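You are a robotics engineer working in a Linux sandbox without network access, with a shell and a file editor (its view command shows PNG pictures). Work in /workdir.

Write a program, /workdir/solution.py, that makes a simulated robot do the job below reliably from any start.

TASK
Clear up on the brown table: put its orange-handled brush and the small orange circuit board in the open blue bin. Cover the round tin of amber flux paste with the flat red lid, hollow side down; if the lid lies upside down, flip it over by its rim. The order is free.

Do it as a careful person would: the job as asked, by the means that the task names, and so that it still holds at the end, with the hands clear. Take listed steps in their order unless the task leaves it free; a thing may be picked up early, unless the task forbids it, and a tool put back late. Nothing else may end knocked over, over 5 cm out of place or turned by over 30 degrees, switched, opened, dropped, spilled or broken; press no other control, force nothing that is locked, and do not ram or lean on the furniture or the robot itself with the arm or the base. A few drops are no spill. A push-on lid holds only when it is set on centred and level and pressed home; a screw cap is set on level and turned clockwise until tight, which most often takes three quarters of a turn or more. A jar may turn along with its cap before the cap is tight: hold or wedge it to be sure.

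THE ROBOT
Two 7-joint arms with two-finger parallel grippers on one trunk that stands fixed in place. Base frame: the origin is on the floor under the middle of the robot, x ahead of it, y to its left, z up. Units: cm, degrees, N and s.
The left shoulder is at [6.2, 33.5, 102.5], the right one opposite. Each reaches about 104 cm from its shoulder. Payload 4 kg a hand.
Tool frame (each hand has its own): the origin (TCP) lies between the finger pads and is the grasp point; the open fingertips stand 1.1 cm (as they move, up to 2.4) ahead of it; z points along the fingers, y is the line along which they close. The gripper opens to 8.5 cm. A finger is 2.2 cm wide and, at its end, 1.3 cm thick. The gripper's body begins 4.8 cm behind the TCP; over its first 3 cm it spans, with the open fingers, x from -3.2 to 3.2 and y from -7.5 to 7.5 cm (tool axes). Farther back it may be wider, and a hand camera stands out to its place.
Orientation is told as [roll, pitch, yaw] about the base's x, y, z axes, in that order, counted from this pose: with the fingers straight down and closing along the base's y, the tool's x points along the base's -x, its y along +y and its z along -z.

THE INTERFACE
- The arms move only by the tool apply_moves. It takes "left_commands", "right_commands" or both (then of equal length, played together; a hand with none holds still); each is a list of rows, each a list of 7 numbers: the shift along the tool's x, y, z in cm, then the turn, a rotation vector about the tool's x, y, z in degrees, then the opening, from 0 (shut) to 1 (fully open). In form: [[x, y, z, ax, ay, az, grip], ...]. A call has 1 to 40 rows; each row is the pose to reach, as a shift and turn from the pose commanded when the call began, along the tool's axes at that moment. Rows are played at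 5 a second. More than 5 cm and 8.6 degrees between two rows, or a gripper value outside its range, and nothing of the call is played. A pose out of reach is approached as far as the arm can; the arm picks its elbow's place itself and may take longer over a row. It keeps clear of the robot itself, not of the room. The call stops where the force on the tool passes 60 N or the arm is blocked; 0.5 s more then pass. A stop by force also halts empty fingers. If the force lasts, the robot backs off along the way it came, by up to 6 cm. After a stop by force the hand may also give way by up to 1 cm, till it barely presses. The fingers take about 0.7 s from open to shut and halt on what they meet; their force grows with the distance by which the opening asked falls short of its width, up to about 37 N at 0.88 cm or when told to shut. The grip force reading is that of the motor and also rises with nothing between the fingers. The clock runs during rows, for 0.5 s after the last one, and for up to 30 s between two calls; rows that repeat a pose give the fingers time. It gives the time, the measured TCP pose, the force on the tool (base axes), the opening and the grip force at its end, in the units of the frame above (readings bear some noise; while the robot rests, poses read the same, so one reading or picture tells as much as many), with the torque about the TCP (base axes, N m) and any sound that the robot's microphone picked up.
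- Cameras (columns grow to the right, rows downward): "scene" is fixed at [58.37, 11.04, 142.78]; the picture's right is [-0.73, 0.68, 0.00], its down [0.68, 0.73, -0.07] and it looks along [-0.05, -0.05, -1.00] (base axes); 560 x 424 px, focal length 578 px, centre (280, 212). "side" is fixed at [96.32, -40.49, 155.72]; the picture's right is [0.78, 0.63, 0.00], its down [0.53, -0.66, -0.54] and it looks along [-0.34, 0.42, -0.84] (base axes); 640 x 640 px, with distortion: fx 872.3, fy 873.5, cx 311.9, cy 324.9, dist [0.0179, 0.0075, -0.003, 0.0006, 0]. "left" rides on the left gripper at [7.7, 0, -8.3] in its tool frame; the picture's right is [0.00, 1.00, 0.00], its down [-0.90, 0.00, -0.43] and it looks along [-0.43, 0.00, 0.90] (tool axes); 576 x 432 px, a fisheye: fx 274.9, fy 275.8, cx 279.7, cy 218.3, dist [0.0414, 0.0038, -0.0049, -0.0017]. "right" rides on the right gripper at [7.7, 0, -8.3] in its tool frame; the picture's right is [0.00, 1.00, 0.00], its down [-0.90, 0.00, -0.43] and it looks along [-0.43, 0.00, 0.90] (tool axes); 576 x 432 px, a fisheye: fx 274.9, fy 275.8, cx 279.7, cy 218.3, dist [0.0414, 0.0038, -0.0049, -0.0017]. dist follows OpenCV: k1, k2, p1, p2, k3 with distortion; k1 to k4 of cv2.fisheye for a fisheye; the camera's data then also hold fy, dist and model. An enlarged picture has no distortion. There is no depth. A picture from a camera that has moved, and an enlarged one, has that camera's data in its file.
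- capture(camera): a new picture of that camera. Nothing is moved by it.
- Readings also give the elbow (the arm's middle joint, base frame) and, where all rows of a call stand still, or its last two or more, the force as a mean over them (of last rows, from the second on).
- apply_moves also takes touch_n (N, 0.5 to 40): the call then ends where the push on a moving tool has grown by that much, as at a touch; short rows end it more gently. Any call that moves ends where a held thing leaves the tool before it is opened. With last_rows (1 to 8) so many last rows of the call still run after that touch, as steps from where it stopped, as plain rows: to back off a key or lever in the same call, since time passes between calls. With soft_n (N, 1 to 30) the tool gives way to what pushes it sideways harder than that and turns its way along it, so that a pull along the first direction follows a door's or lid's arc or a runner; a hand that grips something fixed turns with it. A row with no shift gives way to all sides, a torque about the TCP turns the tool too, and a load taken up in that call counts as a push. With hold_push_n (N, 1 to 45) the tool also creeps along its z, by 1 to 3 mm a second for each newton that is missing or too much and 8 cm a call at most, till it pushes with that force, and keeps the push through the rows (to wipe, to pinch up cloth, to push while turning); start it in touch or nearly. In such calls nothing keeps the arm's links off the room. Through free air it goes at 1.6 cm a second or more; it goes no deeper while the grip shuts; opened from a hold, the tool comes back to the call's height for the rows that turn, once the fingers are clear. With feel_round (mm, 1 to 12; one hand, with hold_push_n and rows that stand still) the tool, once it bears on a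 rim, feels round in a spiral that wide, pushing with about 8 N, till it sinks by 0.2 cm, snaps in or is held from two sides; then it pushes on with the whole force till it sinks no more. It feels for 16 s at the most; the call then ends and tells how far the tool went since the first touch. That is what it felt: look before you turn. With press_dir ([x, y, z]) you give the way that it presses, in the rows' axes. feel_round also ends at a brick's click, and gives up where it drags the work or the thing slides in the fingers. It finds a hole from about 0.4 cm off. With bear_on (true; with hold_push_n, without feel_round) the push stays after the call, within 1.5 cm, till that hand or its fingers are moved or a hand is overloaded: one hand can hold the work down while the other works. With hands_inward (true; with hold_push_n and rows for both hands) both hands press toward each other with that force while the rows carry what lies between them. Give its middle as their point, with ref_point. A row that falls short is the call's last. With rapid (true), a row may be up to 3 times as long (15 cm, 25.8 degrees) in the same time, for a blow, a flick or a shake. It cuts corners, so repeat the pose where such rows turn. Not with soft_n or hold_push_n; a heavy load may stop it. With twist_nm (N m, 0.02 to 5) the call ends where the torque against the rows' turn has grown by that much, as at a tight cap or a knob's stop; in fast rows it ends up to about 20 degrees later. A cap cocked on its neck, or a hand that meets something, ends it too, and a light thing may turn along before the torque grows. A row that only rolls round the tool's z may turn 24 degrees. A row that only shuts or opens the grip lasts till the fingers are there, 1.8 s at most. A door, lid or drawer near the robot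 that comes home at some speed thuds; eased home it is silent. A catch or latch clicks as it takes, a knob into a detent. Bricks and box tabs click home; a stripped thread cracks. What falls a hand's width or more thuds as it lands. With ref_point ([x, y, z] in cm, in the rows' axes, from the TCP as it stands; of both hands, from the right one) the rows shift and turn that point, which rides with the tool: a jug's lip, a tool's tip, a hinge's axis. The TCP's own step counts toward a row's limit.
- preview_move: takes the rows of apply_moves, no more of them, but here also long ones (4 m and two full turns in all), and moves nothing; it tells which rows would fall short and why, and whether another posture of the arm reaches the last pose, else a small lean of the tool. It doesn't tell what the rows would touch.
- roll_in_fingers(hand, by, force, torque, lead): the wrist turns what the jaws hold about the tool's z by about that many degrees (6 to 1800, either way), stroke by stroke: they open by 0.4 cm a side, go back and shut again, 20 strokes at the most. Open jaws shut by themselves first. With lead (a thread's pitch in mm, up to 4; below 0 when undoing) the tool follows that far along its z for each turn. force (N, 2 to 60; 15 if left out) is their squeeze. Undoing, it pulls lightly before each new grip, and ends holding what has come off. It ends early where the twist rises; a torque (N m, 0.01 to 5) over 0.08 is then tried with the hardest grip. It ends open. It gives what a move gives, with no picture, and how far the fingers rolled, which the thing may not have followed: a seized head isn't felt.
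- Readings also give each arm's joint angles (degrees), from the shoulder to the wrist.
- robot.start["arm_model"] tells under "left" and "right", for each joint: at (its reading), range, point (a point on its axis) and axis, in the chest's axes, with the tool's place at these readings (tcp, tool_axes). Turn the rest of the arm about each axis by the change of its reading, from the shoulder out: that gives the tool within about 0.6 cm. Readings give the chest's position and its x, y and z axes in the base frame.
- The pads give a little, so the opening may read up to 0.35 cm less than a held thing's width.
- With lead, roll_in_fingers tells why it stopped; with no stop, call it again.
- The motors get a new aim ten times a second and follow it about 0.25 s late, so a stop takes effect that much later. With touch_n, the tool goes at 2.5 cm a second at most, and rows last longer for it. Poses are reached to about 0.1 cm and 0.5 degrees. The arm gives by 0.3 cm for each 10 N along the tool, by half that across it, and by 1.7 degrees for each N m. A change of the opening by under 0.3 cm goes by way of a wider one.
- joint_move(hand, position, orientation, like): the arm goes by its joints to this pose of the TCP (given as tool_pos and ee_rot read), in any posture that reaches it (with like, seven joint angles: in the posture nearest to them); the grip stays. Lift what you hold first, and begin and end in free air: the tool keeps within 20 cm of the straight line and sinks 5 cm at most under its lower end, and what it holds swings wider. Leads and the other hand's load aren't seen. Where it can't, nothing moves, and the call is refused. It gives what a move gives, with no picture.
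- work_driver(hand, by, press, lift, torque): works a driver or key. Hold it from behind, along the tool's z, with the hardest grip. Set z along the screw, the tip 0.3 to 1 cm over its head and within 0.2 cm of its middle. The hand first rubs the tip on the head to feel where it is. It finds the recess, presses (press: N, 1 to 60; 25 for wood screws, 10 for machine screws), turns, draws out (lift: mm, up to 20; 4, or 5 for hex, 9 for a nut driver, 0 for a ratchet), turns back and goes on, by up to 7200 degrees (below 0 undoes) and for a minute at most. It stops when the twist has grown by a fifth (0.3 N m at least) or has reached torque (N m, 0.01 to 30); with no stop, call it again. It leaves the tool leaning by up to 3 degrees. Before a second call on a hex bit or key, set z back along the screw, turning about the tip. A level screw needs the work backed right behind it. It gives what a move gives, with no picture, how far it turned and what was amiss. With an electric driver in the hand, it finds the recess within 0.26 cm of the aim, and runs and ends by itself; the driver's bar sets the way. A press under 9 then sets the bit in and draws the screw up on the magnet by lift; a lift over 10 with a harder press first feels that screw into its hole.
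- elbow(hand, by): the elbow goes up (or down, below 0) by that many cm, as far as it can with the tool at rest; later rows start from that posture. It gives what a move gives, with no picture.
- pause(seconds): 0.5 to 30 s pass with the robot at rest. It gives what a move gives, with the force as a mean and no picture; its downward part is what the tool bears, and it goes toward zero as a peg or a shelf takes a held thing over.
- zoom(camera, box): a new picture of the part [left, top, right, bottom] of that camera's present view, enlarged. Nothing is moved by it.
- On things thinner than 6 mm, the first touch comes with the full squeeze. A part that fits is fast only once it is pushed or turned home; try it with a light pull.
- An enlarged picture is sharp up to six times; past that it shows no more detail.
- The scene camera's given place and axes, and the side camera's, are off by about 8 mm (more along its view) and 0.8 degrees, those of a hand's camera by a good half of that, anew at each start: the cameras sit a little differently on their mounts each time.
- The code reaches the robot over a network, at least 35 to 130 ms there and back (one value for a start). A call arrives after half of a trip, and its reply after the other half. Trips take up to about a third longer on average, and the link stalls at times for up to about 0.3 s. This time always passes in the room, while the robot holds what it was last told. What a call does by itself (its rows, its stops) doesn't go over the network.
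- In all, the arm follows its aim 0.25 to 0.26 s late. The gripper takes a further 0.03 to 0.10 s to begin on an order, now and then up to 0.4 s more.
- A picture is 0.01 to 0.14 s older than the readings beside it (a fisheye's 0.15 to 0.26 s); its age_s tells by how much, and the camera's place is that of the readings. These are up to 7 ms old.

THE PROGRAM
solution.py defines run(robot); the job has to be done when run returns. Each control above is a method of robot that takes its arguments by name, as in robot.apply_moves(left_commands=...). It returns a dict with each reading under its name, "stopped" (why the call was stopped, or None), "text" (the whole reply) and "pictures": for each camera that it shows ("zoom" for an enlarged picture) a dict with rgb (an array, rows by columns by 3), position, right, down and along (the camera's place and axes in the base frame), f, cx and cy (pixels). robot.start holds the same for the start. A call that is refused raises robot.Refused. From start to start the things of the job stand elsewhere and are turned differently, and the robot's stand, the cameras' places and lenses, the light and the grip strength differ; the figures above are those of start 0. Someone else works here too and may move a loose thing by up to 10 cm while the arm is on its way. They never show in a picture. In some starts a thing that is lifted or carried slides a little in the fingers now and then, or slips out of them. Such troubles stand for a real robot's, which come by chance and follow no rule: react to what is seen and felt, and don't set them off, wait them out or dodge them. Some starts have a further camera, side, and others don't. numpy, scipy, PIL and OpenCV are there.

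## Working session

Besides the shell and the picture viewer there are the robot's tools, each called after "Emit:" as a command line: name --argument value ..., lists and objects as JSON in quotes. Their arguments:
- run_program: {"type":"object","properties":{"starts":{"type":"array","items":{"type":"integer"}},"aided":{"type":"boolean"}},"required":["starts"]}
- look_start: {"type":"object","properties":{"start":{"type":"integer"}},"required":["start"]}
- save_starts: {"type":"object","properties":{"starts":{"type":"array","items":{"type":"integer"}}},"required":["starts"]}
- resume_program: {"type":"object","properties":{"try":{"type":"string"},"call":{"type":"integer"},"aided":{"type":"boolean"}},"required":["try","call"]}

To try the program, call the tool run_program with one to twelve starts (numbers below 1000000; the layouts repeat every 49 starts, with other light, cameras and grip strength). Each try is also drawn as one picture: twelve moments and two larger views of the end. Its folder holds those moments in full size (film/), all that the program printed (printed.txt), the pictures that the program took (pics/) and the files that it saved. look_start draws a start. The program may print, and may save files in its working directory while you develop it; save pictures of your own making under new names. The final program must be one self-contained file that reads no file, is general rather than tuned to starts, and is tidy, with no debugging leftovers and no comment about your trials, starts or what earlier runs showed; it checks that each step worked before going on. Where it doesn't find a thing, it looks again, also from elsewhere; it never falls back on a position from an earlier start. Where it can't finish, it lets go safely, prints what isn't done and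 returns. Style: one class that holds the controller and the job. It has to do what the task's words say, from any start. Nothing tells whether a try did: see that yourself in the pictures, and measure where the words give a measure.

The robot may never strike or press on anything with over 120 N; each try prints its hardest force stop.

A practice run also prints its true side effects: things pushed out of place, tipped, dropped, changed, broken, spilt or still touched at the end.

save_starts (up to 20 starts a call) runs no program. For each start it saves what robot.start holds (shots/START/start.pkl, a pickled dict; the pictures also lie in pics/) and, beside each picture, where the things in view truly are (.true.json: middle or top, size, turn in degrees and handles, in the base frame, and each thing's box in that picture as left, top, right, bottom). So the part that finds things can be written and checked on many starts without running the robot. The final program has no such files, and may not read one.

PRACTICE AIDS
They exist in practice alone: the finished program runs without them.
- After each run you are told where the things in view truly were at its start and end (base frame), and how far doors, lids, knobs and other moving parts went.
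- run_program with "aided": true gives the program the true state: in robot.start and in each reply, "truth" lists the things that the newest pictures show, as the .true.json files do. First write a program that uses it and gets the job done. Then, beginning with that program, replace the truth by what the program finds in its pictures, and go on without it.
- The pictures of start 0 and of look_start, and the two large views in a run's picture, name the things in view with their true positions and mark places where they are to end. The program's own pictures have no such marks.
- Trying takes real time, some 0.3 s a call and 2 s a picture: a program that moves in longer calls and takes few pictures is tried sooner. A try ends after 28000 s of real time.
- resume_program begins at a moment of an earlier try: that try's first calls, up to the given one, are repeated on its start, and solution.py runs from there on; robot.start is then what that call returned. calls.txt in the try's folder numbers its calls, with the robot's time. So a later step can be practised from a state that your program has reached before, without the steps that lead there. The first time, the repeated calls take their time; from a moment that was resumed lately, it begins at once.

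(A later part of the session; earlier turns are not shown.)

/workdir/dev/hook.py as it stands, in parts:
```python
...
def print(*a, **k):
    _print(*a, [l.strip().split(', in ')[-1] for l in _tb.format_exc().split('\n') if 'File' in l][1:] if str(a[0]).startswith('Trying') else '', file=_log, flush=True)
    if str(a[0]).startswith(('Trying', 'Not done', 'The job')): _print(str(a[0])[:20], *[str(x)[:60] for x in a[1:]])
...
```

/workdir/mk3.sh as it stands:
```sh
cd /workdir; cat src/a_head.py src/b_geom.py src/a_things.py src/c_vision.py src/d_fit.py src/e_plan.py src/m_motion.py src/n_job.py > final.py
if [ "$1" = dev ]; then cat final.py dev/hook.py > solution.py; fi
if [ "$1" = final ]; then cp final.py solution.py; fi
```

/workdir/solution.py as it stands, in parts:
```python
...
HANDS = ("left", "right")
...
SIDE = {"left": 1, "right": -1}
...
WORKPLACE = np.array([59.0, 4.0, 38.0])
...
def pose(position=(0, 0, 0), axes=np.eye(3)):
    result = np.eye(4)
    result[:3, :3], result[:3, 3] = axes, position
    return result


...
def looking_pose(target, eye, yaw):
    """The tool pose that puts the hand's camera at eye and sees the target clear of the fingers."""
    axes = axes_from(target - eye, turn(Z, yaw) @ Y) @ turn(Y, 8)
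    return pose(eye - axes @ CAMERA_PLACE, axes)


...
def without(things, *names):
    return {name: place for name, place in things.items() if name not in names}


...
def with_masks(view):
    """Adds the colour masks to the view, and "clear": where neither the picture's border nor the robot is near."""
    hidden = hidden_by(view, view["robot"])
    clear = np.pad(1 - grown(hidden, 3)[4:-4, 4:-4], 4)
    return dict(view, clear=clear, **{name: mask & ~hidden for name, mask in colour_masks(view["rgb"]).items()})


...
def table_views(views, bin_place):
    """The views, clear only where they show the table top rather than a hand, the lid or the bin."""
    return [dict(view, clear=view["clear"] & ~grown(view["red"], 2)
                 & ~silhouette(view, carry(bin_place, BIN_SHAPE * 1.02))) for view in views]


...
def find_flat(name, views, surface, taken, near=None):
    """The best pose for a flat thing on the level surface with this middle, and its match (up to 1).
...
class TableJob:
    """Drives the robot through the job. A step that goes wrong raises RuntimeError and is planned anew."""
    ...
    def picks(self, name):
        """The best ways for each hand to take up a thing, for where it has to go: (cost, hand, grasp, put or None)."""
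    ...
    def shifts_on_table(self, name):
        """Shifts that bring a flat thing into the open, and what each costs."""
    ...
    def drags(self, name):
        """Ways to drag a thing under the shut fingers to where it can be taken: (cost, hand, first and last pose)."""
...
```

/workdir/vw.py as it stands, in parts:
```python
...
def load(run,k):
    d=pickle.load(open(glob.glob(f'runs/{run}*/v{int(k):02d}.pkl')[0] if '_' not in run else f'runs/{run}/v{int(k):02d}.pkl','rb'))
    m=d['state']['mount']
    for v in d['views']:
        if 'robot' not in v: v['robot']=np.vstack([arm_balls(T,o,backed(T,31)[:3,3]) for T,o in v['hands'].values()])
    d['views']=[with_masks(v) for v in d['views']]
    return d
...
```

```bash
cd /workdir && cat src/m_motion.py
```

```text
# ---------------------------------------------------------------- the controller and the job

class TableJob:
    """Drives the robot through the job. A step that goes wrong raises RuntimeError and is planned anew."""

    def __init__(self, robot):
        self.robot = robot
        self.reading = robot.start
        self.arm = {hand: read_arm(robot.start, hand) for hand in HANDS}
        self.aim = {hand: self.tool(hand) for hand in HANDS}
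        self.opening = {hand: FULL_OPENING for hand in HANDS}
        self.mount = {hand: np.eye(4) for hand in HANDS}
        self.grasps = all_grasps()
        self.chance = np.random.default_rng(0)
        self.table = WORKPLACE
        self.calibrated = False
        self.bin = self.lid = None
        self.things = {}                    # flat things on the table, by name
        self.clutter = np.zeros((0, 3))     # points on the small things that are to stay as they are
        self.stowed = {}                    # what was put in the bin, with its pose in the bin's frame
        self.released = {}                  # what has left a hand and is unseen or astray: its pose in the bin, or None
        self.misses = {name: [] for name in self.grasps}        # where the fingers have failed to take each thing
        self.known_lid = None               # the lid's pose as last seen from close by or laid down
        self.lid_searches = 0               # how often in a row the lid has not been found
        self.covered_tin = None             # where the tin was when the lid went over it
        self.vanished_tin = None            # where the tin was when it went out of sight under the hovering lid
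        self.load = None                    # what a hand holds: name, hand, grasp, and "place" in the tool frame
        self.views = []
        self.troubles = 0

    # ------------------------------------------------------------ readings and moves

    def tool(self, hand):
        return pose_from_reading(self.reading[hand + "_tool_pos"], self.reading[hand + "_ee_rot"])

    def width(self, hand):
        return self.reading[hand + "_grip_width"]

    def joints(self, hand):
        return np.array(self.reading[hand + "_joint angles"], float)

    def holds(self, hand):
        return self.load is not None and self.load["hand"] == hand

    def forget_load(self):
        if self.load["name"] != "lid":
            self.released[self.load["name"]] = None
        self.load = None

    def lose_load(self):
        name = self.load["name"]
        self.forget_load()
        raise RuntimeError(f"the {name} has left the fingers")

    def body(self, hand):
        """Balls on the hand and on what it holds, in the tool frame."""
        parts = hand_balls(self.width(hand))
        if self.holds(hand):
            return np.vstack([parts, placed(self.load["place"], body_balls(self.load["name"]))])
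        return parts

    def rows(self, hand, tools, openings):
        relative = np.linalg.inv(self.aim[hand]) @ np.array(tools)
        twists = Rotation.from_matrix(relative[:, :3, :3]).as_rotvec(degrees=True)
        return np.column_stack([relative[:, :3, 3], twists, np.clip(np.array(openings) / FULL_OPENING, 0, 1)]).tolist()

    def play(self, hand, tools, openings=None, **options):
        """Play tool poses as rows. True if the hand arrived, False if it was stopped or fell short."""
        openings = [self.opening[hand]] * len(tools) if openings is None else list(openings)
        size = 20 if max(angle_between(self.aim[hand], tool) for tool in tools) > 100 else 40
        for i in range(0, len(tools), size):
            rows = self.rows(hand, tools[i:i + size], openings[i:i + size])
            self.reading = self.robot.apply_moves(**{hand + "_commands": rows}, **options)
            goal, now = tools[i:i + size][-1], self.tool(hand)
            self.opening[hand] = openings[i:i + size][-1]
            if self.holds(hand) and "left the tool" in (self.reading["stopped"] or ""):
                self.aim[hand] = now
                self.lose_load()
            near = distance_between(goal, now) < 0.7 and angle_between(goal, now) < 2.5
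            arrived = near and not self.reading["stopped"]
            self.aim[hand] = goal if arrived else now
            if not arrived:
                return False
        return True

    def move(self, hand, *waypoints, step=3.0, **options):
        """Go through the waypoints on straight lines, more slowly with a load."""
        pace = 0.6 if self.holds(hand) else 1
        tools = [self.aim[hand]]
        for waypoint in waypoints:
            tools += between(tools[-1], waypoint, min(step, 3.5 * pace), 7.5 * pace)
        return self.play(hand, tools[1:], **options)

    def must_move(self, hand, *waypoints, **options):
        if not self.move(hand, *waypoints, **options):
            raise RuntimeError(f"the {hand} hand did not arrive ({self.reading['stopped']})")

    def check_not_stopped(self, hand):
        if self.reading["stopped"]:
            raise RuntimeError(f"the {hand} arm was stopped on its way ({self.reading['stopped']})")

    def feel_toward(self, hand, goal):
        """Creep toward the goal. True if something was touched on the way."""
        return not self.move(hand, goal, step=0.1, touch_n=2)

    def set_opening(self, hand, opening):
        self.play(hand, [self.aim[hand]] * 2, [opening] * 2)

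    def can_follow(self, hand, waypoints):
        """Whether the arm gets through the waypoints on straight lines from the posture that it has now."""
        tools = [self.aim[hand]]
        for waypoint in waypoints:
            tools += between(tools[-1], waypoint, 40, 60)
        rows = self.rows(hand, tools[1:], [self.opening[hand]] * (len(tools) - 1))
        try:
            reply = self.robot.preview_move(**{hand + "_commands": rows})
        except self.robot.Refused:
            return False
        return "fall short" not in reply["text"]

    def raised(self, hand, tool):
        """The pose, lifted if need be so that the hand and its load pass over all that stands on the table."""
        top = self.table[2] + BIN_HEIGHT
        if self.lid is not None:
            top = max(top, carry(self.lid, LID_SHAPE)[:, 2].max())
        return shifted(tool, Z * max(0, top + CLEARANCE - lowest(placed(tool, self.body(hand)))))

    def straight_way(self, hand, start, goal):
        """Waypoints up from the start, across and down to the goal, or None if the other hand is in the way."""
        ends = np.array([self.raised(hand, start), self.raised(hand, goal)])
        across = between(*ends, 4, 10)
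        ends = shifted(ends, Z * max(self.raised(hand, tool)[2, 3] - tool[2, 3] for tool in across))
        other = placed(self.tool(OTHER[hand]), self.body(OTHER[hand]))
        passing = placed(np.array(between(*ends, 4, 10)), self.body(hand))
        return [*ends, goal] if gap_to_balls(passing, other).min() > 2 else None

    def travel(self, hand, goal, then=()):
        """Go to the goal in a posture from which the further waypoints can be followed. False if there is none."""
        way = self.straight_way(hand, self.aim[hand], goal)
        if way and self.can_follow(hand, [*way, *then]):
            if self.move(hand, *way):
                return True
            self.check_not_stopped(hand)
        height = self.table[2] + (36 if self.holds(hand) else 30)
        start, end = (shifted(tool, Z * max(0, height - tool[2, 3])) for tool in (self.aim[hand], goal))
        chain = [end]
        for waypoint in (goal, *then):
            chain += between(chain[-1], waypoint, 25, 50)
        for posture in postures(self.arm[hand], chain, self.joints(hand)):
            if self.aim[hand][2, 3] < height - 1:
                self.move(hand, start)
            try:
                self.reading = self.robot.joint_move(hand=hand, position=end[:3, 3].tolist(),
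                                                     orientation=reading_angles(end), like=posture.tolist())
            except self.robot.Refused:
                continue
            self.aim[hand] = self.tool(hand)
            self.check_not_stopped(hand)
            if distance_between(end, self.aim[hand]) < 1.5 and self.can_follow(hand, [goal, *then]):
                self.must_move(hand, goal)
                return True
        return False

    def park(self, hand, others_goals=()):
        """Take the hand to its own side, high up, from where its camera sees the table.

        It goes farther out if the other hand is near, or will be at its goals.
        """
        other = np.array([self.tool(OTHER[hand]), *others_goals])
        other = placed(np.concatenate([other, shifted(other, 12 * Z)]), hand_balls(2)).reshape(-1, 4)
        goals = [looking_pose(WORKPLACE, WORKPLACE + np.multiply(eye, [1, SIDE[hand], 1]), 10 * SIDE[hand])
                 for eye in ((-17, 29, 46), (-15, 24, 44), (-20, 20, 44), (-14, 40, 42), (-10, 48, 38))]
        for goal in sorted(goals, key=lambda goal: -min(gap_to_balls(placed(goal, hand_balls(2)), other), 6)):
            if distance_between(goal, self.tool(hand)) < 1 or self.travel(hand, goal):
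                return
        raise RuntimeError(f"the {hand} hand cannot get out of the way")

    # ------------------------------------------------------------ looking

    def pictures(self, *wishes):
        """For each (hand, target, radius) an enlarged picture of what lies within the radius about the target."""
        self.reading = self.robot.pause(seconds=0.5)
        arms = np.vstack([arm_balls(self.tool(hand), self.width(hand), self.reading[hand + "_elbow"])
                          for hand in HANDS])
        views = []
        for hand, target, radius in wishes:
            lens = self.robot.start["pictures"][hand]
            x, y, z = within(self.tool(hand) @ pose(CAMERA_PLACE, CAMERA_AXES), np.asarray(target, float))
            off_axis = np.arctan2(np.hypot(x, y), z)
            middle = [lens["cx"], lens["cy"]] + lens["f"] * off_axis * unit([x + 1e-9, y])
            half = np.clip(lens["f"] * np.arctan(radius / np.linalg.norm([x, y, z])), 30, 165)
            middle = np.clip(middle, half, np.array(lens["rgb"].shape[1::-1]) - half)
            box = np.concatenate([middle - half, middle + half]).astype(int).tolist()
            shot = self.robot.zoom(camera=hand, box=box)["pictures"]["zoom"]
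            axes = Rotation.from_matrix(np.column_stack([shot["right"], shot["down"], shot["along"]])).as_matrix()
            nominal = pose(shot["position"], axes)
            views.append(with_masks({
                "rgb": np.asarray(shot["rgb"]), "f": shot["f"], "centre": np.array([shot["cx"], shot["cy"]]),
                "hand": hand, "nominal": nominal, "camera": nominal @ self.mount[hand], "robot": arms}))
        return views

    def calibrate_cameras(self):
        """Look from several sides with both hands, to learn how their cameras sit and to find the table."""
        views = []
        for eye, yaw, target in (((-14, 21, 48), 10, (0, 0, 0)), ((-16, 16, 30), 0, (-6, 2, 0)),
                                 ((3, 17, 47), 85, (0, 2, 0))):
            places = {hand: WORKPLACE + np.multiply([target, eye], [1, SIDE[hand], 1]) for hand in HANDS}
            arrived = [hand for hand in HANDS if self.travel(hand, looking_pose(*places[hand], yaw * SIDE[hand]))]
            views += self.pictures(*[(hand, places[hand][0], 32) for hand in arrived])
        self.mount, features = calibrate(views)
        views = [with_masks(dict(view, camera=view["nominal"] @ self.mount[view["hand"]])) for view in views]
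        table = find_table(views, features)
        if table is None:
            raise RuntimeError("the table is not found")
        self.table, self.calibrated = table, True
        return views

    def look_from(self, hand, target, eye):
        """A picture of the target from about that place (none if the hand cannot get there)."""
        tools = np.array([looking_pose(target, eye + back * unit(self.arm[hand]["shoulder"] - eye), yaw)
                          for back in (0, 4, 8, 13) for yaw in range(-180, 180, 30)])
        other = placed(self.tool(OTHER[hand]), self.body(OTHER[hand]))
        costs = (np.repeat([0, 1, 2, 3.5], 12) + [angle_between(tool, self.aim[hand]) / 70 for tool in tools]
                 + 2 * shortfall(reach_room(self.arm[hand], tools), 5, 1)
                 + shortfall(gap_to_balls(placed(tools, self.body(hand)), other), 14, 8))
        for i in np.argsort(costs)[:4]:
            if np.isfinite(costs[i]) and self.travel(hand, tools[i]):
                return self.pictures((hand, target, 30))
        return []

    def note_things(self, views, whole):
        """Update the flat things on the table. Unless the views show the whole table, what they hide is kept."""
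        views = table_views(views, self.bin)
        if self.lid is not None:        # a highlight on the lid may look orange
            views = [dict(view, clear=view["clear"] & ~silhouette(view, carry(self.lid, LID_SHAPE))) for view in views]
        found = {name: place for name, place in self.things.items()
                 if shows_face(name, views, place) > (0.1 if whole else -0.8) and not (whole and name in self.released)}
        for name in HALF_SIZE:
            if (self.load and name == self.load["name"]) or (name in self.released and not whole):
                continue
            others = without(found, name)
            place, score = find_flat(name, views, self.table, others)
            if score > GOOD_MATCH + 0.12 * (name in self.stowed):
                if not whole and name in found and distance_between(place, found[name]) < 0.9:
                    place = find_flat(name, views + table_views(self.views, self.bin), self.table, others, place)[0]
                found[name] = place
        self.things = found

    def note_released(self, views):
        """See where the things that have left a hand lie: in the bin, flat on the table, or astray on something."""
        for name, expected in list(self.released.items()):
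            if expected is not None and name not in self.things:
                if shows_face(name, bin_views(views, self.bin), self.bin @ expected) > -0.3:
                    self.stowed[name] = self.released.pop(name)
                    continue
            others = without(self.flat_things(), name)
            own = [dict(view, clear=view["clear"] & ~box_shadows(view, others)) for view in views]
            place, score = find_astray(name, own, self.table, self.obstacles(name), self.chance)
            if name in self.things and score < face_matches(name, own, self.things[name][None])[0] + 0.15:
                del self.released[name]
            elif score > 0.35 and self.is_in_bin(place):
                self.things, self.released = without(self.things, name), without(self.released, name)
                self.stowed[name] = np.linalg.inv(self.bin) @ place
            elif score > GOOD_MATCH:
                self.things[name] = place @ pose(0.5 * Z)       # so that the fingers clear what it lies on
        self.stowed = without(self.stowed, *self.things)

    def survey(self):
        """Find everything anew, with empty hands. What is missed is looked for from other places too."""
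        if self.calibrated:
            for hand in sorted(HANDS, key=lambda hand: self.aim[hand][2, 3]):
                self.park(hand)
            views = self.pictures(*[(hand, self.table, 32) for hand in HANDS])
            views += self.look_over_bin()
        else:
            views = self.calibrate_cameras()
        for eye in ((-8, 14, 42), (6, -12, 42), (-16, -4, 34), None):
            self.bin = find_bin(views, self.table)
            self.lid = None if self.bin is None else find_lid(views, self.table, self.bin, self.known_lid)
            self.lid_searches = 0 if self.lid is not None else self.lid_searches + 1
            if self.lid is not None or (self.bin is not None and self.lid_searches > MOST_SEARCHES):
                self.note_things(views, whole=True)
                self.note_released(views)
                missing = {"board", "brush"} - {*self.things, *self.stowed}
                if eye is None or not (self.released or (missing and self.tin_is_covered())):
                    break
            if eye is None:
                raise RuntimeError("the bin or the lid is not found")
            hand = "left" if eye[1] > 0 else "right"
            self.park(OTHER[hand])
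            target = next((self.things[name][:3, 3] for name in self.released if name in self.things), self.table)
            views = views[-5:] + self.look_from(hand, target, target + eye + self.chance.normal(0, 2, 3))
        self.views = views
        points = find_clutter(table_views(views, self.bin), self.table, self.things)
        shaded = gap_to_boxes(as_balls(points)[:, None], self.obstacles(*self.things)) < 1.3
        self.clutter = points[~shaded]

    def look_over_bin(self):
        target = self.table if self.bin is None else self.bin[:3, 3]
        return self.look_from("left", (target + self.table) / 2, target + 44 * Z)

    def glance(self, hand, target):
        """Look from where the hands are, for anything may have been moved: at the target and at the whole table."""
        views = self.pictures((hand, target, 16), (OTHER[hand], self.table, 32))
        if self.load and self.load["name"] != "lid":
            held = carry(self.tool(hand) @ self.load["place"], body_balls(self.load["name"])[:, :3])
            views = [dict(view, clear=view["clear"] & ~silhouette(view, held, 2.5)) for view in views]
        planes = bin_planes(views, carry(self.bin, combined((-7, 0, 7), (-10, 0, 10), (1, 6, 11))))
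        seeds = [shifted(self.bin, offset) for offset in combined((0, -5, 5), (0, -5, 5), (0,))]
        if planes[:, 4].sum() > 30:
            poses, misfits = fit_outline(planes, BIN_SHAPE, seeds, upright=True)
            stayed = outline_misfit(planes, BIN_SHAPE, self.bin[None])[0]
            if misfits[0] < stayed - 0.15 and distance_between(poses[0], self.bin) > 0.6:
                self.bin = poses[0]
        self.note_things(views, whole=False)
        return views

    def confirm_lid(self, close_views):
        """The pose of the lid at rest, made more exact by views from close by; None if it isn't there."""
        views = close_views * 2 + self.views
        self.known_lid = either_way_up(views, self.lid, self.bin)[0]
        if self.known_lid[:3, 2] @ self.lid[:3, 2] < 0:
            raise RuntimeError("the lid lies the other way up")
        seen = track_lid(close_views, self.lid, self.bin)
        if seen is not None and distance_between(seen, self.lid) < 0.8 and angle_between(seen, self.lid) < 8:
            return refit_lid(views, seen, self.bin, (0.8,))[0]
        return seen

    def has_moved(self, name, hand, place):
        """Whether the hand that is about to take a flat thing sees that it no longer lies in this pose."""
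        views = table_views(self.pictures((hand, place[:3, 3], 12)), self.bin)
        seen, score = find_flat(name, views, self.table, without(self.things, name), place)
        lies_elsewhere = name not in self.released and score > 0.3 and distance_between(seen, place) > 1
        return lies_elsewhere or shows_face(name, views, place) < -0.3

    def measure_load(self):
        """See how the lid sits in the fingers now. False if the pictures don't tell."""
        tool = self.tool(self.load["hand"])
        guess = tool @ self.load["place"]
        lid = track_lid(self.pictures(*[(hand, guess[:3, 3], 13) for hand in HANDS]), guess, self.bin)
        if lid is not None:
            self.load["place"] = np.linalg.inv(tool) @ lid
        return lid is not None

    def search_tin(self, hand):
        """With the lid lifted, look for the tin with the free hand: it may have lain under the lid."""
        for eye in ((-14, 14, 40), (4, 18, 42), (-24, 6, 36)):
            if "tin" in self.things:
                break
            views = self.look_from(hand, self.table, self.table + np.multiply(eye, [1, SIDE[hand], 1]))
            if views:
                self.note_things(views, whole=False)
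        self.park(hand)
```

```bash
cd /workdir && ls runs/051_start419/pics | grep png | tr '\n' ' '; cat dev/hook.py; cat vw.py
```

```text
000_left.png 000_right.png 000_scene.png 000_side.png 007_zoom.png 008_zoom.png 015_zoom.png 016_zoom.png 023_zoom.png 024_zoom.png 033_zoom.png 034_zoom.png 046_zoom.png 047_zoom.png 049_zoom.png 050_zoom.png 055_zoom.png 056_zoom.png 058_zoom.png 059_zoom.png 073_zoom.png 074_zoom.png 079_zoom.png 087_zoom.png 088_zoom.png 092_zoom.png 104_zoom.png 105_zoom.png 119_zoom.png 120_zoom.png 127_zoom.png 137_zoom.png 138_zoom.png 141_zoom.png 156_zoom.png 157_zoom.png 161_zoom.png 176_zoom.png 177_zoom.png 182_zoom.png 197_zoom.png 198_zoom.png 202_zoom.png 206_zoom.png 207_zoom.png 212_zoom.png 216_zoom.png 217_zoom.png 221_zoom.png 226_zoom.png 227_zoom.png 231_zoom.png 235_zoom.png 236_zoom.png 240_zoom.png 245_zoom.png 246_zoom.png 250_zoom.png 254_zoom.png 255_zoom.png 260_zoom.png 264_zoom.png 265_zoom.png 269_zoom.png 273_zoom.png 274_zoom.png 279_zoom.png 283_zoom.png 284_zoom.png 288_zoom.png 292_zoom.png 293_zoom.png 298_zoom.png 302_zoom.png 303_zoom.png 307_zoom.png 311_zoom.png 312_zoom.png 317_zoom.png 321_zoom.png 322_zoom.png 326_zoom.png 330_zoom.png 331_zoom.png 336_zoom.png 340_zoom.png 341_zoom.png 345_zoom.png 349_zoom.png 350_zoom.png 354_zoom.png 359_zoom.png 360_zoom.png 364_zoom.png 368_zoom.png 369_zoom.png 373_zoom.png 378_zoom.png 379_zoom.png 383_zoom.png 387_zoom.png 388_zoom.png 392_zoom.png 396_zoom.png 397_zoom.png 402_zoom.png 406_zoom.png 407_zoom.png 411_zoom.png 415_zoom.png 416_zoom.png 420_zoom.png 425_zoom.png 426_zoom.png 430_zoom.png 

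# ---- dev hook
import pickle as _pk, traceback as _tb, time as _tm
np.set_printoptions(precision=2, suppress=True, linewidth=200)
_N = {"lid": "lid", "bin": "parts bin", "board": "audio board", "brush": "flat brush", "tin": "tin of flux paste"}
def _d(P):
    if P is None: return "None"
    return "[%.1f %.1f %.1f y%.0f t%.0f]" % (*P[:3, 3], np.degrees(np.arctan2(P[1, 0], P[0, 0])), np.degrees(np.arccos(np.clip(P[2, 2], -1, 1))))
_log = open('log.txt', 'w')
_print = print
def print(*a, **k):
    _print(*a, [l.strip().split(', in ')[-1] for l in _tb.format_exc().split('\n') if 'File' in l][1:] if str(a[0]).startswith('Trying') else '', file=_log, flush=True)
    if str(a[0]).startswith(('Trying', 'Not done', 'The job')): _print(str(a[0])[:20], *[str(x)[:60] for x in a[1:]])
class _Spy:
    def __init__(self, robot): self._r = robot; self.truth = {}; self.n = 0; self.why = []; self.t = 0; self.note(robot.start)
    def note(self, r):
        for t in r.get("truth") or []: self.truth[t["name"]] = t
        self.t = r.get("t", self.t)
    def __getattr__(self, k):
        v = getattr(self._r, k)
        if k in ("start", "Refused") or not callable(v): return v
        def f(**kw):
            self.n += 1
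            try: r = v(**kw)
            except self._r.Refused as e:
                self.why.append(k + " " + str(e)[:60]); raise
            self.note(r)
            if k == "preview_move" and "fall short" in r["text"]: self.why.append(r["text"][:260])
            if r.get("stopped") and not (kw.get("touch_n") == 2): print("   #%d stop: %s" % (self.n, r["stopped"][:90]))
            if r.get("sound") or "sound" in r["text"] and "no sound" not in r["text"]:
                print("   #%d snd:" % self.n, [l for l in r["text"].split("\n") if "sound" in l][:1])
            return r
        return f
class Dev(TableJob):
    k = 0
    def log(self, *a): print("#%d t%.0f" % (self.robot.n, self.robot.t), *a, flush=True)
    def err(self, n, P):
        t = self.robot.truth.get(_N[n])
        if t is None or P is None: return ""
        e = P[:3, 3] - t["centre"]
        return "(e%.2f,%.2f" % (e[0], e[1]) + (",%.2f t%.0f" % (e[2], t["tilt"]) if n == "lid" else "") + ")"
    last = {}
    def state(self):
        o = []
        for n, P in [("bin", self.bin), ("lid", self.lid), *self.things.items()]:
            if P is None: continue
            q = self.last.get(n); e = self.err(n, P); t = self.robot.truth.get(_N[n])
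            big = t is not None and np.abs(P[:3, 3] - t["centre"])[:2].max() > 0.35
            if q is None or distance_between(q, P) > 0.5 or big: o.append("%s%s%s" % (n, _d(P), e)); self.last[n] = P
            else: o.append(n[:2])
        return " ".join(o)
    def pictures(self, *w):
        v = super().pictures(*w); Dev.k += 1
        for x in v: x["hands"] = {h: (self.tool(h), self.width(h)) for h in HANDS}
        _pk.dump(dict(views=[{k: x[k] for k in x if k not in ("red", "blue", "orange", "green", "glare", "clear")} for x in v], truth=dict(self.robot.truth), n=self.robot.n,
                      state={k: getattr(self, k) for k in ("table", "bin", "lid", "things", "load", "stowed", "released", "mount", "clutter", "covered_tin")}), open("v%02d.pkl" % Dev.k, "wb"))
        return v
    def survey(self):
        super().survey(); self.log("survey v%d" % Dev.k, self.state(), "stowed", list(self.stowed), "clutter", len(self.clutter))
    def glance(self, *a, **k):
        v = super().glance(*a, **k); self.log("glance v%d" % Dev.k, self.state()); return v
    def fetch(self, name, plans):
        self.log("fetch", name, ["%.1f %s %s" % (p[0], p[1][0], "T" if p[2]["top"] else "H") for p in plans[:3]])
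        super().fetch(name, plans)
    def pinch(self, hand, place, grasp, firm=True):
        self.log("pinch", hand, "tool", _d(place @ grasp["open"]), "in thing", grasp["shut"][:3, 3], grasp["shut"][:3, 2], "" if firm else "LOOSE")
        r = super().pinch(hand, place, grasp, firm); self.log("  felt", r[:3, 3] - place[:3, 3], "w %.2f" % self.width(hand)); return r
    def measure_load(self):
        old = self.load["place"]; r = super().measure_load(); P = self.tool(self.load["hand"]) @ self.load["place"]
        self.log("load v%d %s moved %.2f cm %.1f deg" % (Dev.k, r, distance_between(old, self.load["place"]), angle_between(old, self.load["place"])), _d(P), self.err("lid", P), "w %.2f" % self.width(self.load["hand"])); return r
    def lower(self, place, leeway):
        self.log("lower", self.load["name"], _d(place), "tool", _d(place @ np.linalg.inv(self.load["place"])))
        super().lower(place, leeway)
    def travel(self, hand, goal, then=()):
        self.robot.why = []; r = super().travel(hand, goal, then)
        if not r: self.log("  no travel", hand, _d(goal), [round(float(reach_room(self.arm[hand], x)), 1) for x in (goal, *then)], sorted(set(self.robot.why)))
        return r
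    def must_move(self, hand, *w, **k):
        try: super().must_move(hand, *w, **k)
        except RuntimeError:
            self.log("  short %.1f cm %.1f deg" % (distance_between(w[-1], self.tool(hand)), angle_between(w[-1], self.tool(hand))), self.joints(hand), [l[:200] for l in self.reading["text"].split("\n") if "short" in l or "reach" in l]); raise
    def feel_toward(self, hand, goal):
        r = super().feel_toward(hand, goal); self.log("  feel", r, "short", self.tool(hand)[:3, 3] - goal[:3, 3]); return r
    def has_moved(self, name, hand, place):
        keep = []; pics = self.pictures
        self.pictures = lambda *w: keep.append(pics(*w)) or keep[-1]
        r = super().has_moved(name, hand, place); del self.pictures
        views = table_views(keep[0], self.bin); seen, score = find_flat(name, views, self.table, {o: self.things[o] for o in self.things if o != name}, place)
        self.log("close v%d" % Dev.k, name, r, "score %.2f d %.2f orange %.2f" % (score, distance_between(seen, place), shows_face(name, views, place)), self.err(name, place), self.err(name, seen)); return r
    def drags(self, name):
        r = super().drags(name); self.log("drag", name, ["%.1f %s %s to %s" % (p[0], p[1][0], _d(p[2]), (p[3] - p[2])[:2, 3]) for p in r[:2]]); return r
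    def play(self, hand, tools, openings=None, **o):
        r = super().play(hand, tools, openings, **o)
        if "hold_push_n" in o: self.log("  dragged", r, self.tool(hand)[:3, 3] - tools[-1][:3, 3], self.reading[hand + "_force"])
        return r
    def hand_over(self):
        self.log("hand_over"); super().hand_over()
def run(robot):
    t0 = _tm.process_time(); j = Dev(_Spy(robot)); j.work(); j.log("end cpu %.0f" % (_tm.process_time() - t0))
import sys,pickle,glob,os,numpy as np
os.system('sh mk3.sh x')
exec(open('final.py').read())
np.set_printoptions(precision=2,suppress=True,linewidth=200)
def load(run,k):
    d=pickle.load(open(glob.glob(f'runs/{run}*/v{int(k):02d}.pkl')[0] if '_' not in run else f'runs/{run}/v{int(k):02d}.pkl','rb'))
    m=d['state']['mount']
    for v in d['views']:
        if 'robot' not in v: v['robot']=np.vstack([arm_balls(T,o,backed(T,31)[:3,3]) for T,o in v['hands'].values()])
    d['views']=[with_masks(v) for v in d['views']]
    return d
def draw(v,st,hands=False,extra=()):
    im=np.ascontiguousarray(v['rgb'][...,::-1]).copy()
    def pts(P,c,r=1):
        for p in project(v,P).clip(-999,9999): cv2.circle(im,(int(round(p[0])),int(round(p[1]))),r,c,-1)
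    if st['lid'] is not None: pts(carry(st['lid'],LID_SHAPE),(0,255,0))
    L=st['load']
    if L:
        P=v['hands'][L['hand']][0]@L['place']
        pts(carry(P,LID_SHAPE if L['name']=='lid' else body_balls(L['name'])[:,:3]),(0,255,255))
    for n,P in st['things'].items():
        g=map_points(np.zeros(3),9,.1); f=face_of(n,g); e=f&~(cv2.erode(f.astype(np.uint8),np.ones((3,3)))>0)
        pts(carry(P,g[e][::5]+FACE_HEIGHT[n]*Z),(255,255,0),0)
    if st['bin'] is not None: pts(carry(st['bin'],np.vstack([BIN_SHAPE,BIN_EDGES])),(255,0,255),2)
    for P in extra: pts(P,(255,255,255))
    cs,_=cv2.findContours(v['clear'],cv2.RETR_LIST,cv2.CHAIN_APPROX_NONE)
    if not hands: cv2.drawContours(im,cs,-1,(200,200,200),1)
    else:
        for T,o in v['hands'].values():
            b=placed(T,hand_balls(o))
            for p,z,r in zip(project(v,b[:,:3]),within(v['camera'],b[:,:3])[:,2],b[:,3]):
                if z>r+2.5: cv2.circle(im,p.astype(int).tolist(),int(v['f']*r/z),(0,255,0),1)
    return im
def sheet(ims,cols,out='v1.png',H=480):
    ims=[cv2.resize(i,(int(i.shape[1]*H/i.shape[0]),H),interpolation=cv2.INTER_AREA) for i in ims]
    W=max(i.shape[1] for i in ims); ims=[cv2.copyMakeBorder(i,0,0,0,W-i.shape[1],0) for i in ims]
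    while len(ims)%cols: ims.append(ims[0]*0)
    cv2.imwrite(out,np.vstack([np.hstack(ims[i:i+cols]) for i in range(0,len(ims),cols)]))
if __name__=='__main__':
    ims=[]; H=int(os.environ.get('H',480))
    for a in sys.argv[1:]:
        p=a.split(':'); d=load(p[0],p[1])
        for i,v in enumerate(d['views']):
            if len(p)<3 or str(i) in p[2]: ims.append(draw(v,d['state'],hands=len(p)>2 and 'h' in p[2]) if not(len(p)>2 and 'r' in p[2]) else v['rgb'][...,::-1])
    sheet(ims,min(len(ims),int(os.environ.get('C',3))),H=H)
```

```bash
cd /workdir && python3 - <<'E'
from PIL import Image, ImageDraw
ks=[141,157,161,177,182,198,202]
W=Image.new('RGB',(4*400,2*400))
for i,k in enumerate(ks):
    im=Image.open(f'runs/051_start419/pics/{k:03d}_zoom.png').convert('RGB').resize((400,400))
    ImageDraw.Draw(im).text((4,4),str(k),fill=(255,255,0))
    W.paste(im,((i%4)*400,(i//4)*400))
W.save('v1.png')
E
cp solution.py solution_051.py; sh mk3.sh dev
```

```text
(no output)
```

View /workdir/v1.png

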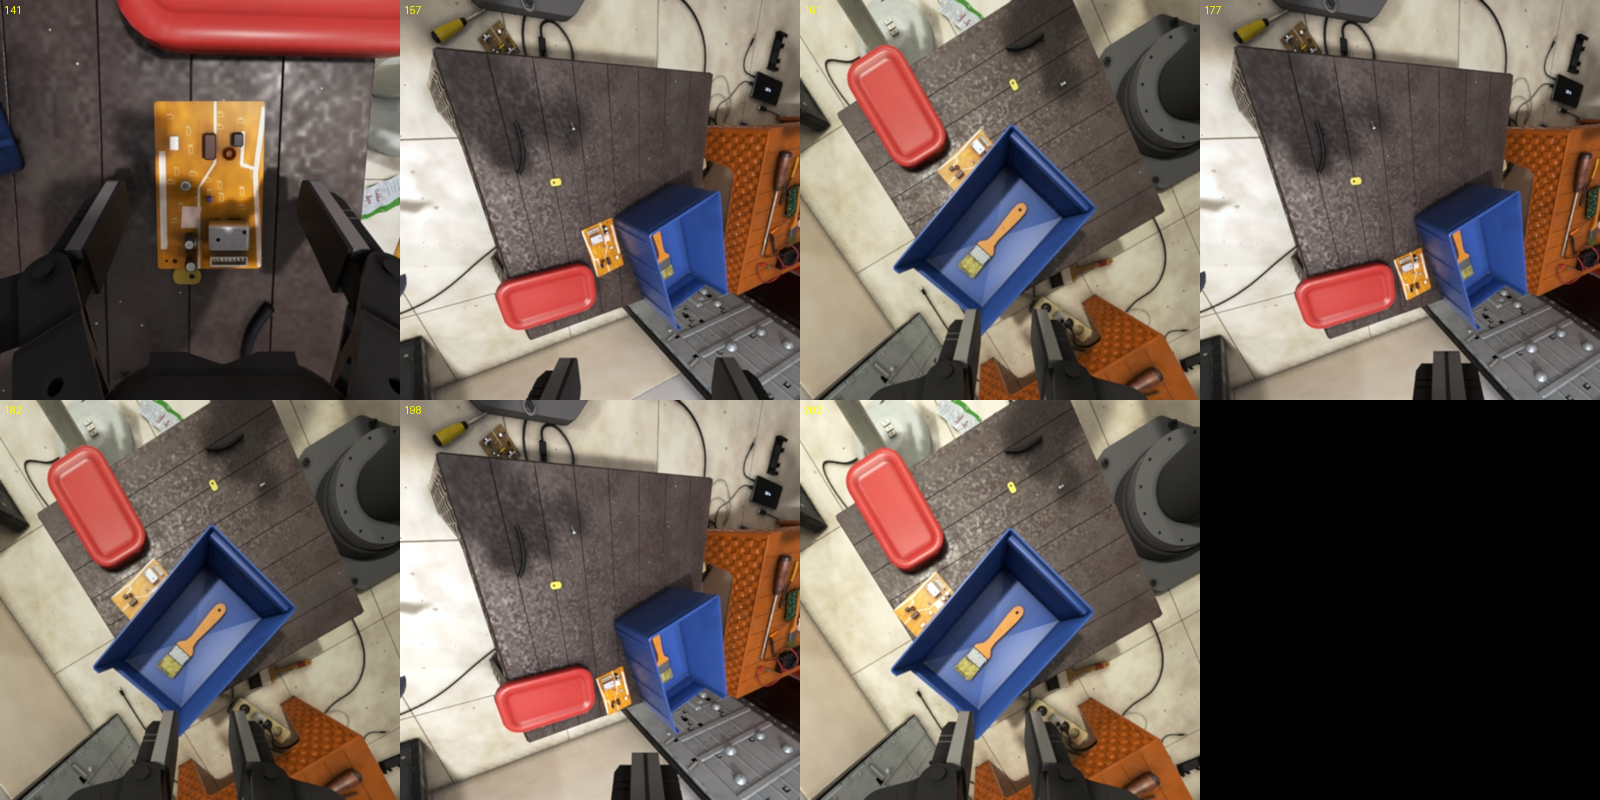

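Emit:
run_program --starts '[419]' --aided true

```text
start 419: the program ran to its end; ended at 238 s after 141 calls; force stops 0; side effects: none; picture: runs/052_start419/film.png
truly, at the start (base frame, cm): flat brush middle [49.1, -7.3, 38.5], turned 16.0 degrees; parts bin middle [64.7, 8.6, 44.2], turned 108.0 degrees; audio board middle [55.1, -12.5, 38.7], turned -89.0 degrees; lid middle [59.2, 7.6, 51.8], turned -90.0 degrees; tin of flux paste middle [67.5, -16.3, 38.8], turned 12.0 degrees; piece of sleeving middle [44.7, -15.4, 38.3]; brass lug middle [49.5, -11.2, 38.1], turned -89.0 degrees; screw middle [42.2, -7.3, 38.3], turned -170.0 degrees
truly, at the end (base frame, cm): flat brush middle [63.1, 8.3, 38.9], turned 18.0 degrees; parts bin middle [64.7, 8.6, 44.2], turned 108.0 degrees; audio board middle [63.4, 8.1, 40.1], turned -42.0 degrees; lid middle [67.6, -16.4, 39.6], turned -91.0 degrees; tin of flux paste middle [67.5, -16.3, 38.8], turned 12.0 degrees; piece of sleeving middle [44.7, -15.4, 38.3]; brass lug middle [49.5, -11.2, 38.1], turned -89.0 degrees; screw middle [42.2, -7.3, 38.3], turned -170.0 degrees
truly, parts that move: fan rotor turns from 0 (shut) to 360 (open) degrees: -0 at the start, -0 to -0 on the way, -0 at the end; fan head turns from 0 (shut) to 25 (open) degrees: -0 at the start, -0 to -0 on the way, -0 at the end
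Trying again: the brush has left the fingers
The job is done.
```

```bash
cd /workdir && cp solution_051.py solution.py && cat runs/051_start419/pics/157_zoom.json; ls runs/052_start419/*.pkl | tail -2; cat > t43.py <<'E'
from vw import *
import json, time
from PIL import Image
run='052_start419'
k=len(glob.glob(f'runs/{run}/v*.pkl'))
d=load(run,k); st=pickle.load(open(f'shots/{419%49}/start.pkl','rb'))
class R: start=st; Refused=Exception
def job():
    j=TableJob(R)
    for a,b in d['state'].items(): setattr(j,a,b)
    j.stowed=without(j.stowed,'board'); j.troubles=1
    j.aim={h:looking_pose(WORKPLACE, WORKPLACE + np.multiply((-17, 29, 46), [1, SIDE[h], 1]), 10 * SIDE[h]) for h in HANDS}
    return j
def view(k,hand):
    s=json.load(open(f'runs/051_start419/pics/{k:03d}_zoom.json'))
    axes = Rotation.from_matrix(np.column_stack([s["right"], s["down"], s["along"]])).as_matrix()
    n=pose(s['position'],axes)
    return with_masks(dict(rgb=np.asarray(Image.open(f'runs/051_start419/pics/{k:03d}_zoom.png').convert('RGB')),f=s['f'],centre=np.array([s['cx'],s['cy']]),hand=hand,nominal=n,camera=n@d['state']['mount'][hand],robot=np.array([[0,0,500,1.]])))
if __name__=='__main__':
  for ks in ((156,157,161),(176,177,182),(197,198,202)):
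    j=job()
    vs=[view(k,h) for k,h in zip(ks,('left','right','left'))]
    P,s=find_flat('board',table_views(vs,j.bin),j.table,{})
    j.things={'board':P}
    print('board',P[:3,3],np.degrees(np.arctan2(P[1,0],P[0,0])),s,'table',j.table, 'clutter',j.clutter.shape)
    sh,c=j.shifts_on_table('board')
    o=np.argsort(c)[:8]
    print([(tuple(sh[i,:2]),round(c[i],1)) for i in o])
    print(np.isfinite(c).sum(), [(round(p[0],1),p[1],(p[3]-p[2])[:2,3]) for p in j.drags('board')], len(j.picks('board')))
E
python3 t43.py
```

```text
{"position": [41.89, -24.61, 83.8], "right": [0.0158, 0.8448, 0.5349], "down": [0.8159, -0.32, 0.4815], "along": [0.5779, 0.4288, -0.6944], "f": 381.2, "cx": 343.2, "cy": 445.2, "age_s": 0.173}runs/052_start419/v19.pkl
runs/052_start419/v20.pkl
board [61.65 -4.25 38.08] 12.0 0.76671743 table [55.75 -0.75 38.08] clutter (88, 3)
[((np.float64(7.5), np.float64(1.5)), np.float64(25.7)), ((np.float64(9.0), np.float64(1.5)), np.float64(29.2)), ((np.float64(-6.0), np.float64(-3.0)), np.float64(29.5)), ((np.float64(-7.5), np.float64(-3.0)), np.float64(37.0)), ((np.float64(-6.0), np.float64(-4.5)), np.float64(39.9)), ((np.float64(-9.0), np.float64(-3.0)), np.float64(41.0)), ((np.float64(-9.0), np.float64(-6.0)), np.float64(42.2)), ((np.float64(-9.0), np.float64(-7.5)), np.float64(42.9))]
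17 [(np.float64(28.8), 'right', array([7.5, 1.5])), (np.float64(32.7), 'right', array([-6., -3.])), (np.float64(33.2), 'right', array([9. , 1.5])), (np.float64(36.2), 'left', array([-6., -3.]))] 0
board [67.95 -2.55 38.08] 13.000000000000002 0.7836764 table [55.75 -0.75 38.08] clutter (88, 3)
[((np.float64(3.0), np.float64(0.0)), np.float64(18.3)), ((np.float64(-9.0), np.float64(-9.0)), np.float64(inf)), ((np.float64(-9.0), np.float64(-6.0)), np.float64(inf)), ((np.float64(-9.0), np.float64(-7.5)), np.float64(inf)), ((np.float64(-9.0), np.float64(-3.0)), np.float64(inf)), ((np.float64(-9.0), np.float64(-1.5)), np.float64(inf)), ((np.float64(-9.0), np.float64(0.0)), np.float64(inf)), ((np.float64(-9.0), np.float64(-4.5)), np.float64(inf))]
1 [(np.float64(22.0), 'right', array([3., 0.]))] 0
board [71.15 -2.25 38.08] 10.999999999999998 0.75984776 table [55.75 -0.75 38.08] clutter (88, 3)
[((np.float64(-9.0), np.float64(-9.0)), np.float64(inf)), ((np.float64(-9.0), np.float64(-7.5)), np.float64(inf)), ((np.float64(-9.0), np.float64(-6.0)), np.float64(inf)), ((np.float64(-9.0), np.float64(-4.5)), np.float64(inf)), ((np.float64(-9.0), np.float64(-3.0)), np.float64(inf)), ((np.float64(-9.0), np.float64(-1.5)), np.float64(inf)), ((np.float64(-9.0), np.float64(0.0)), np.float64(inf)), ((np.float64(-9.0), np.float64(1.5)), np.float64(inf))]
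0 [] 0
```

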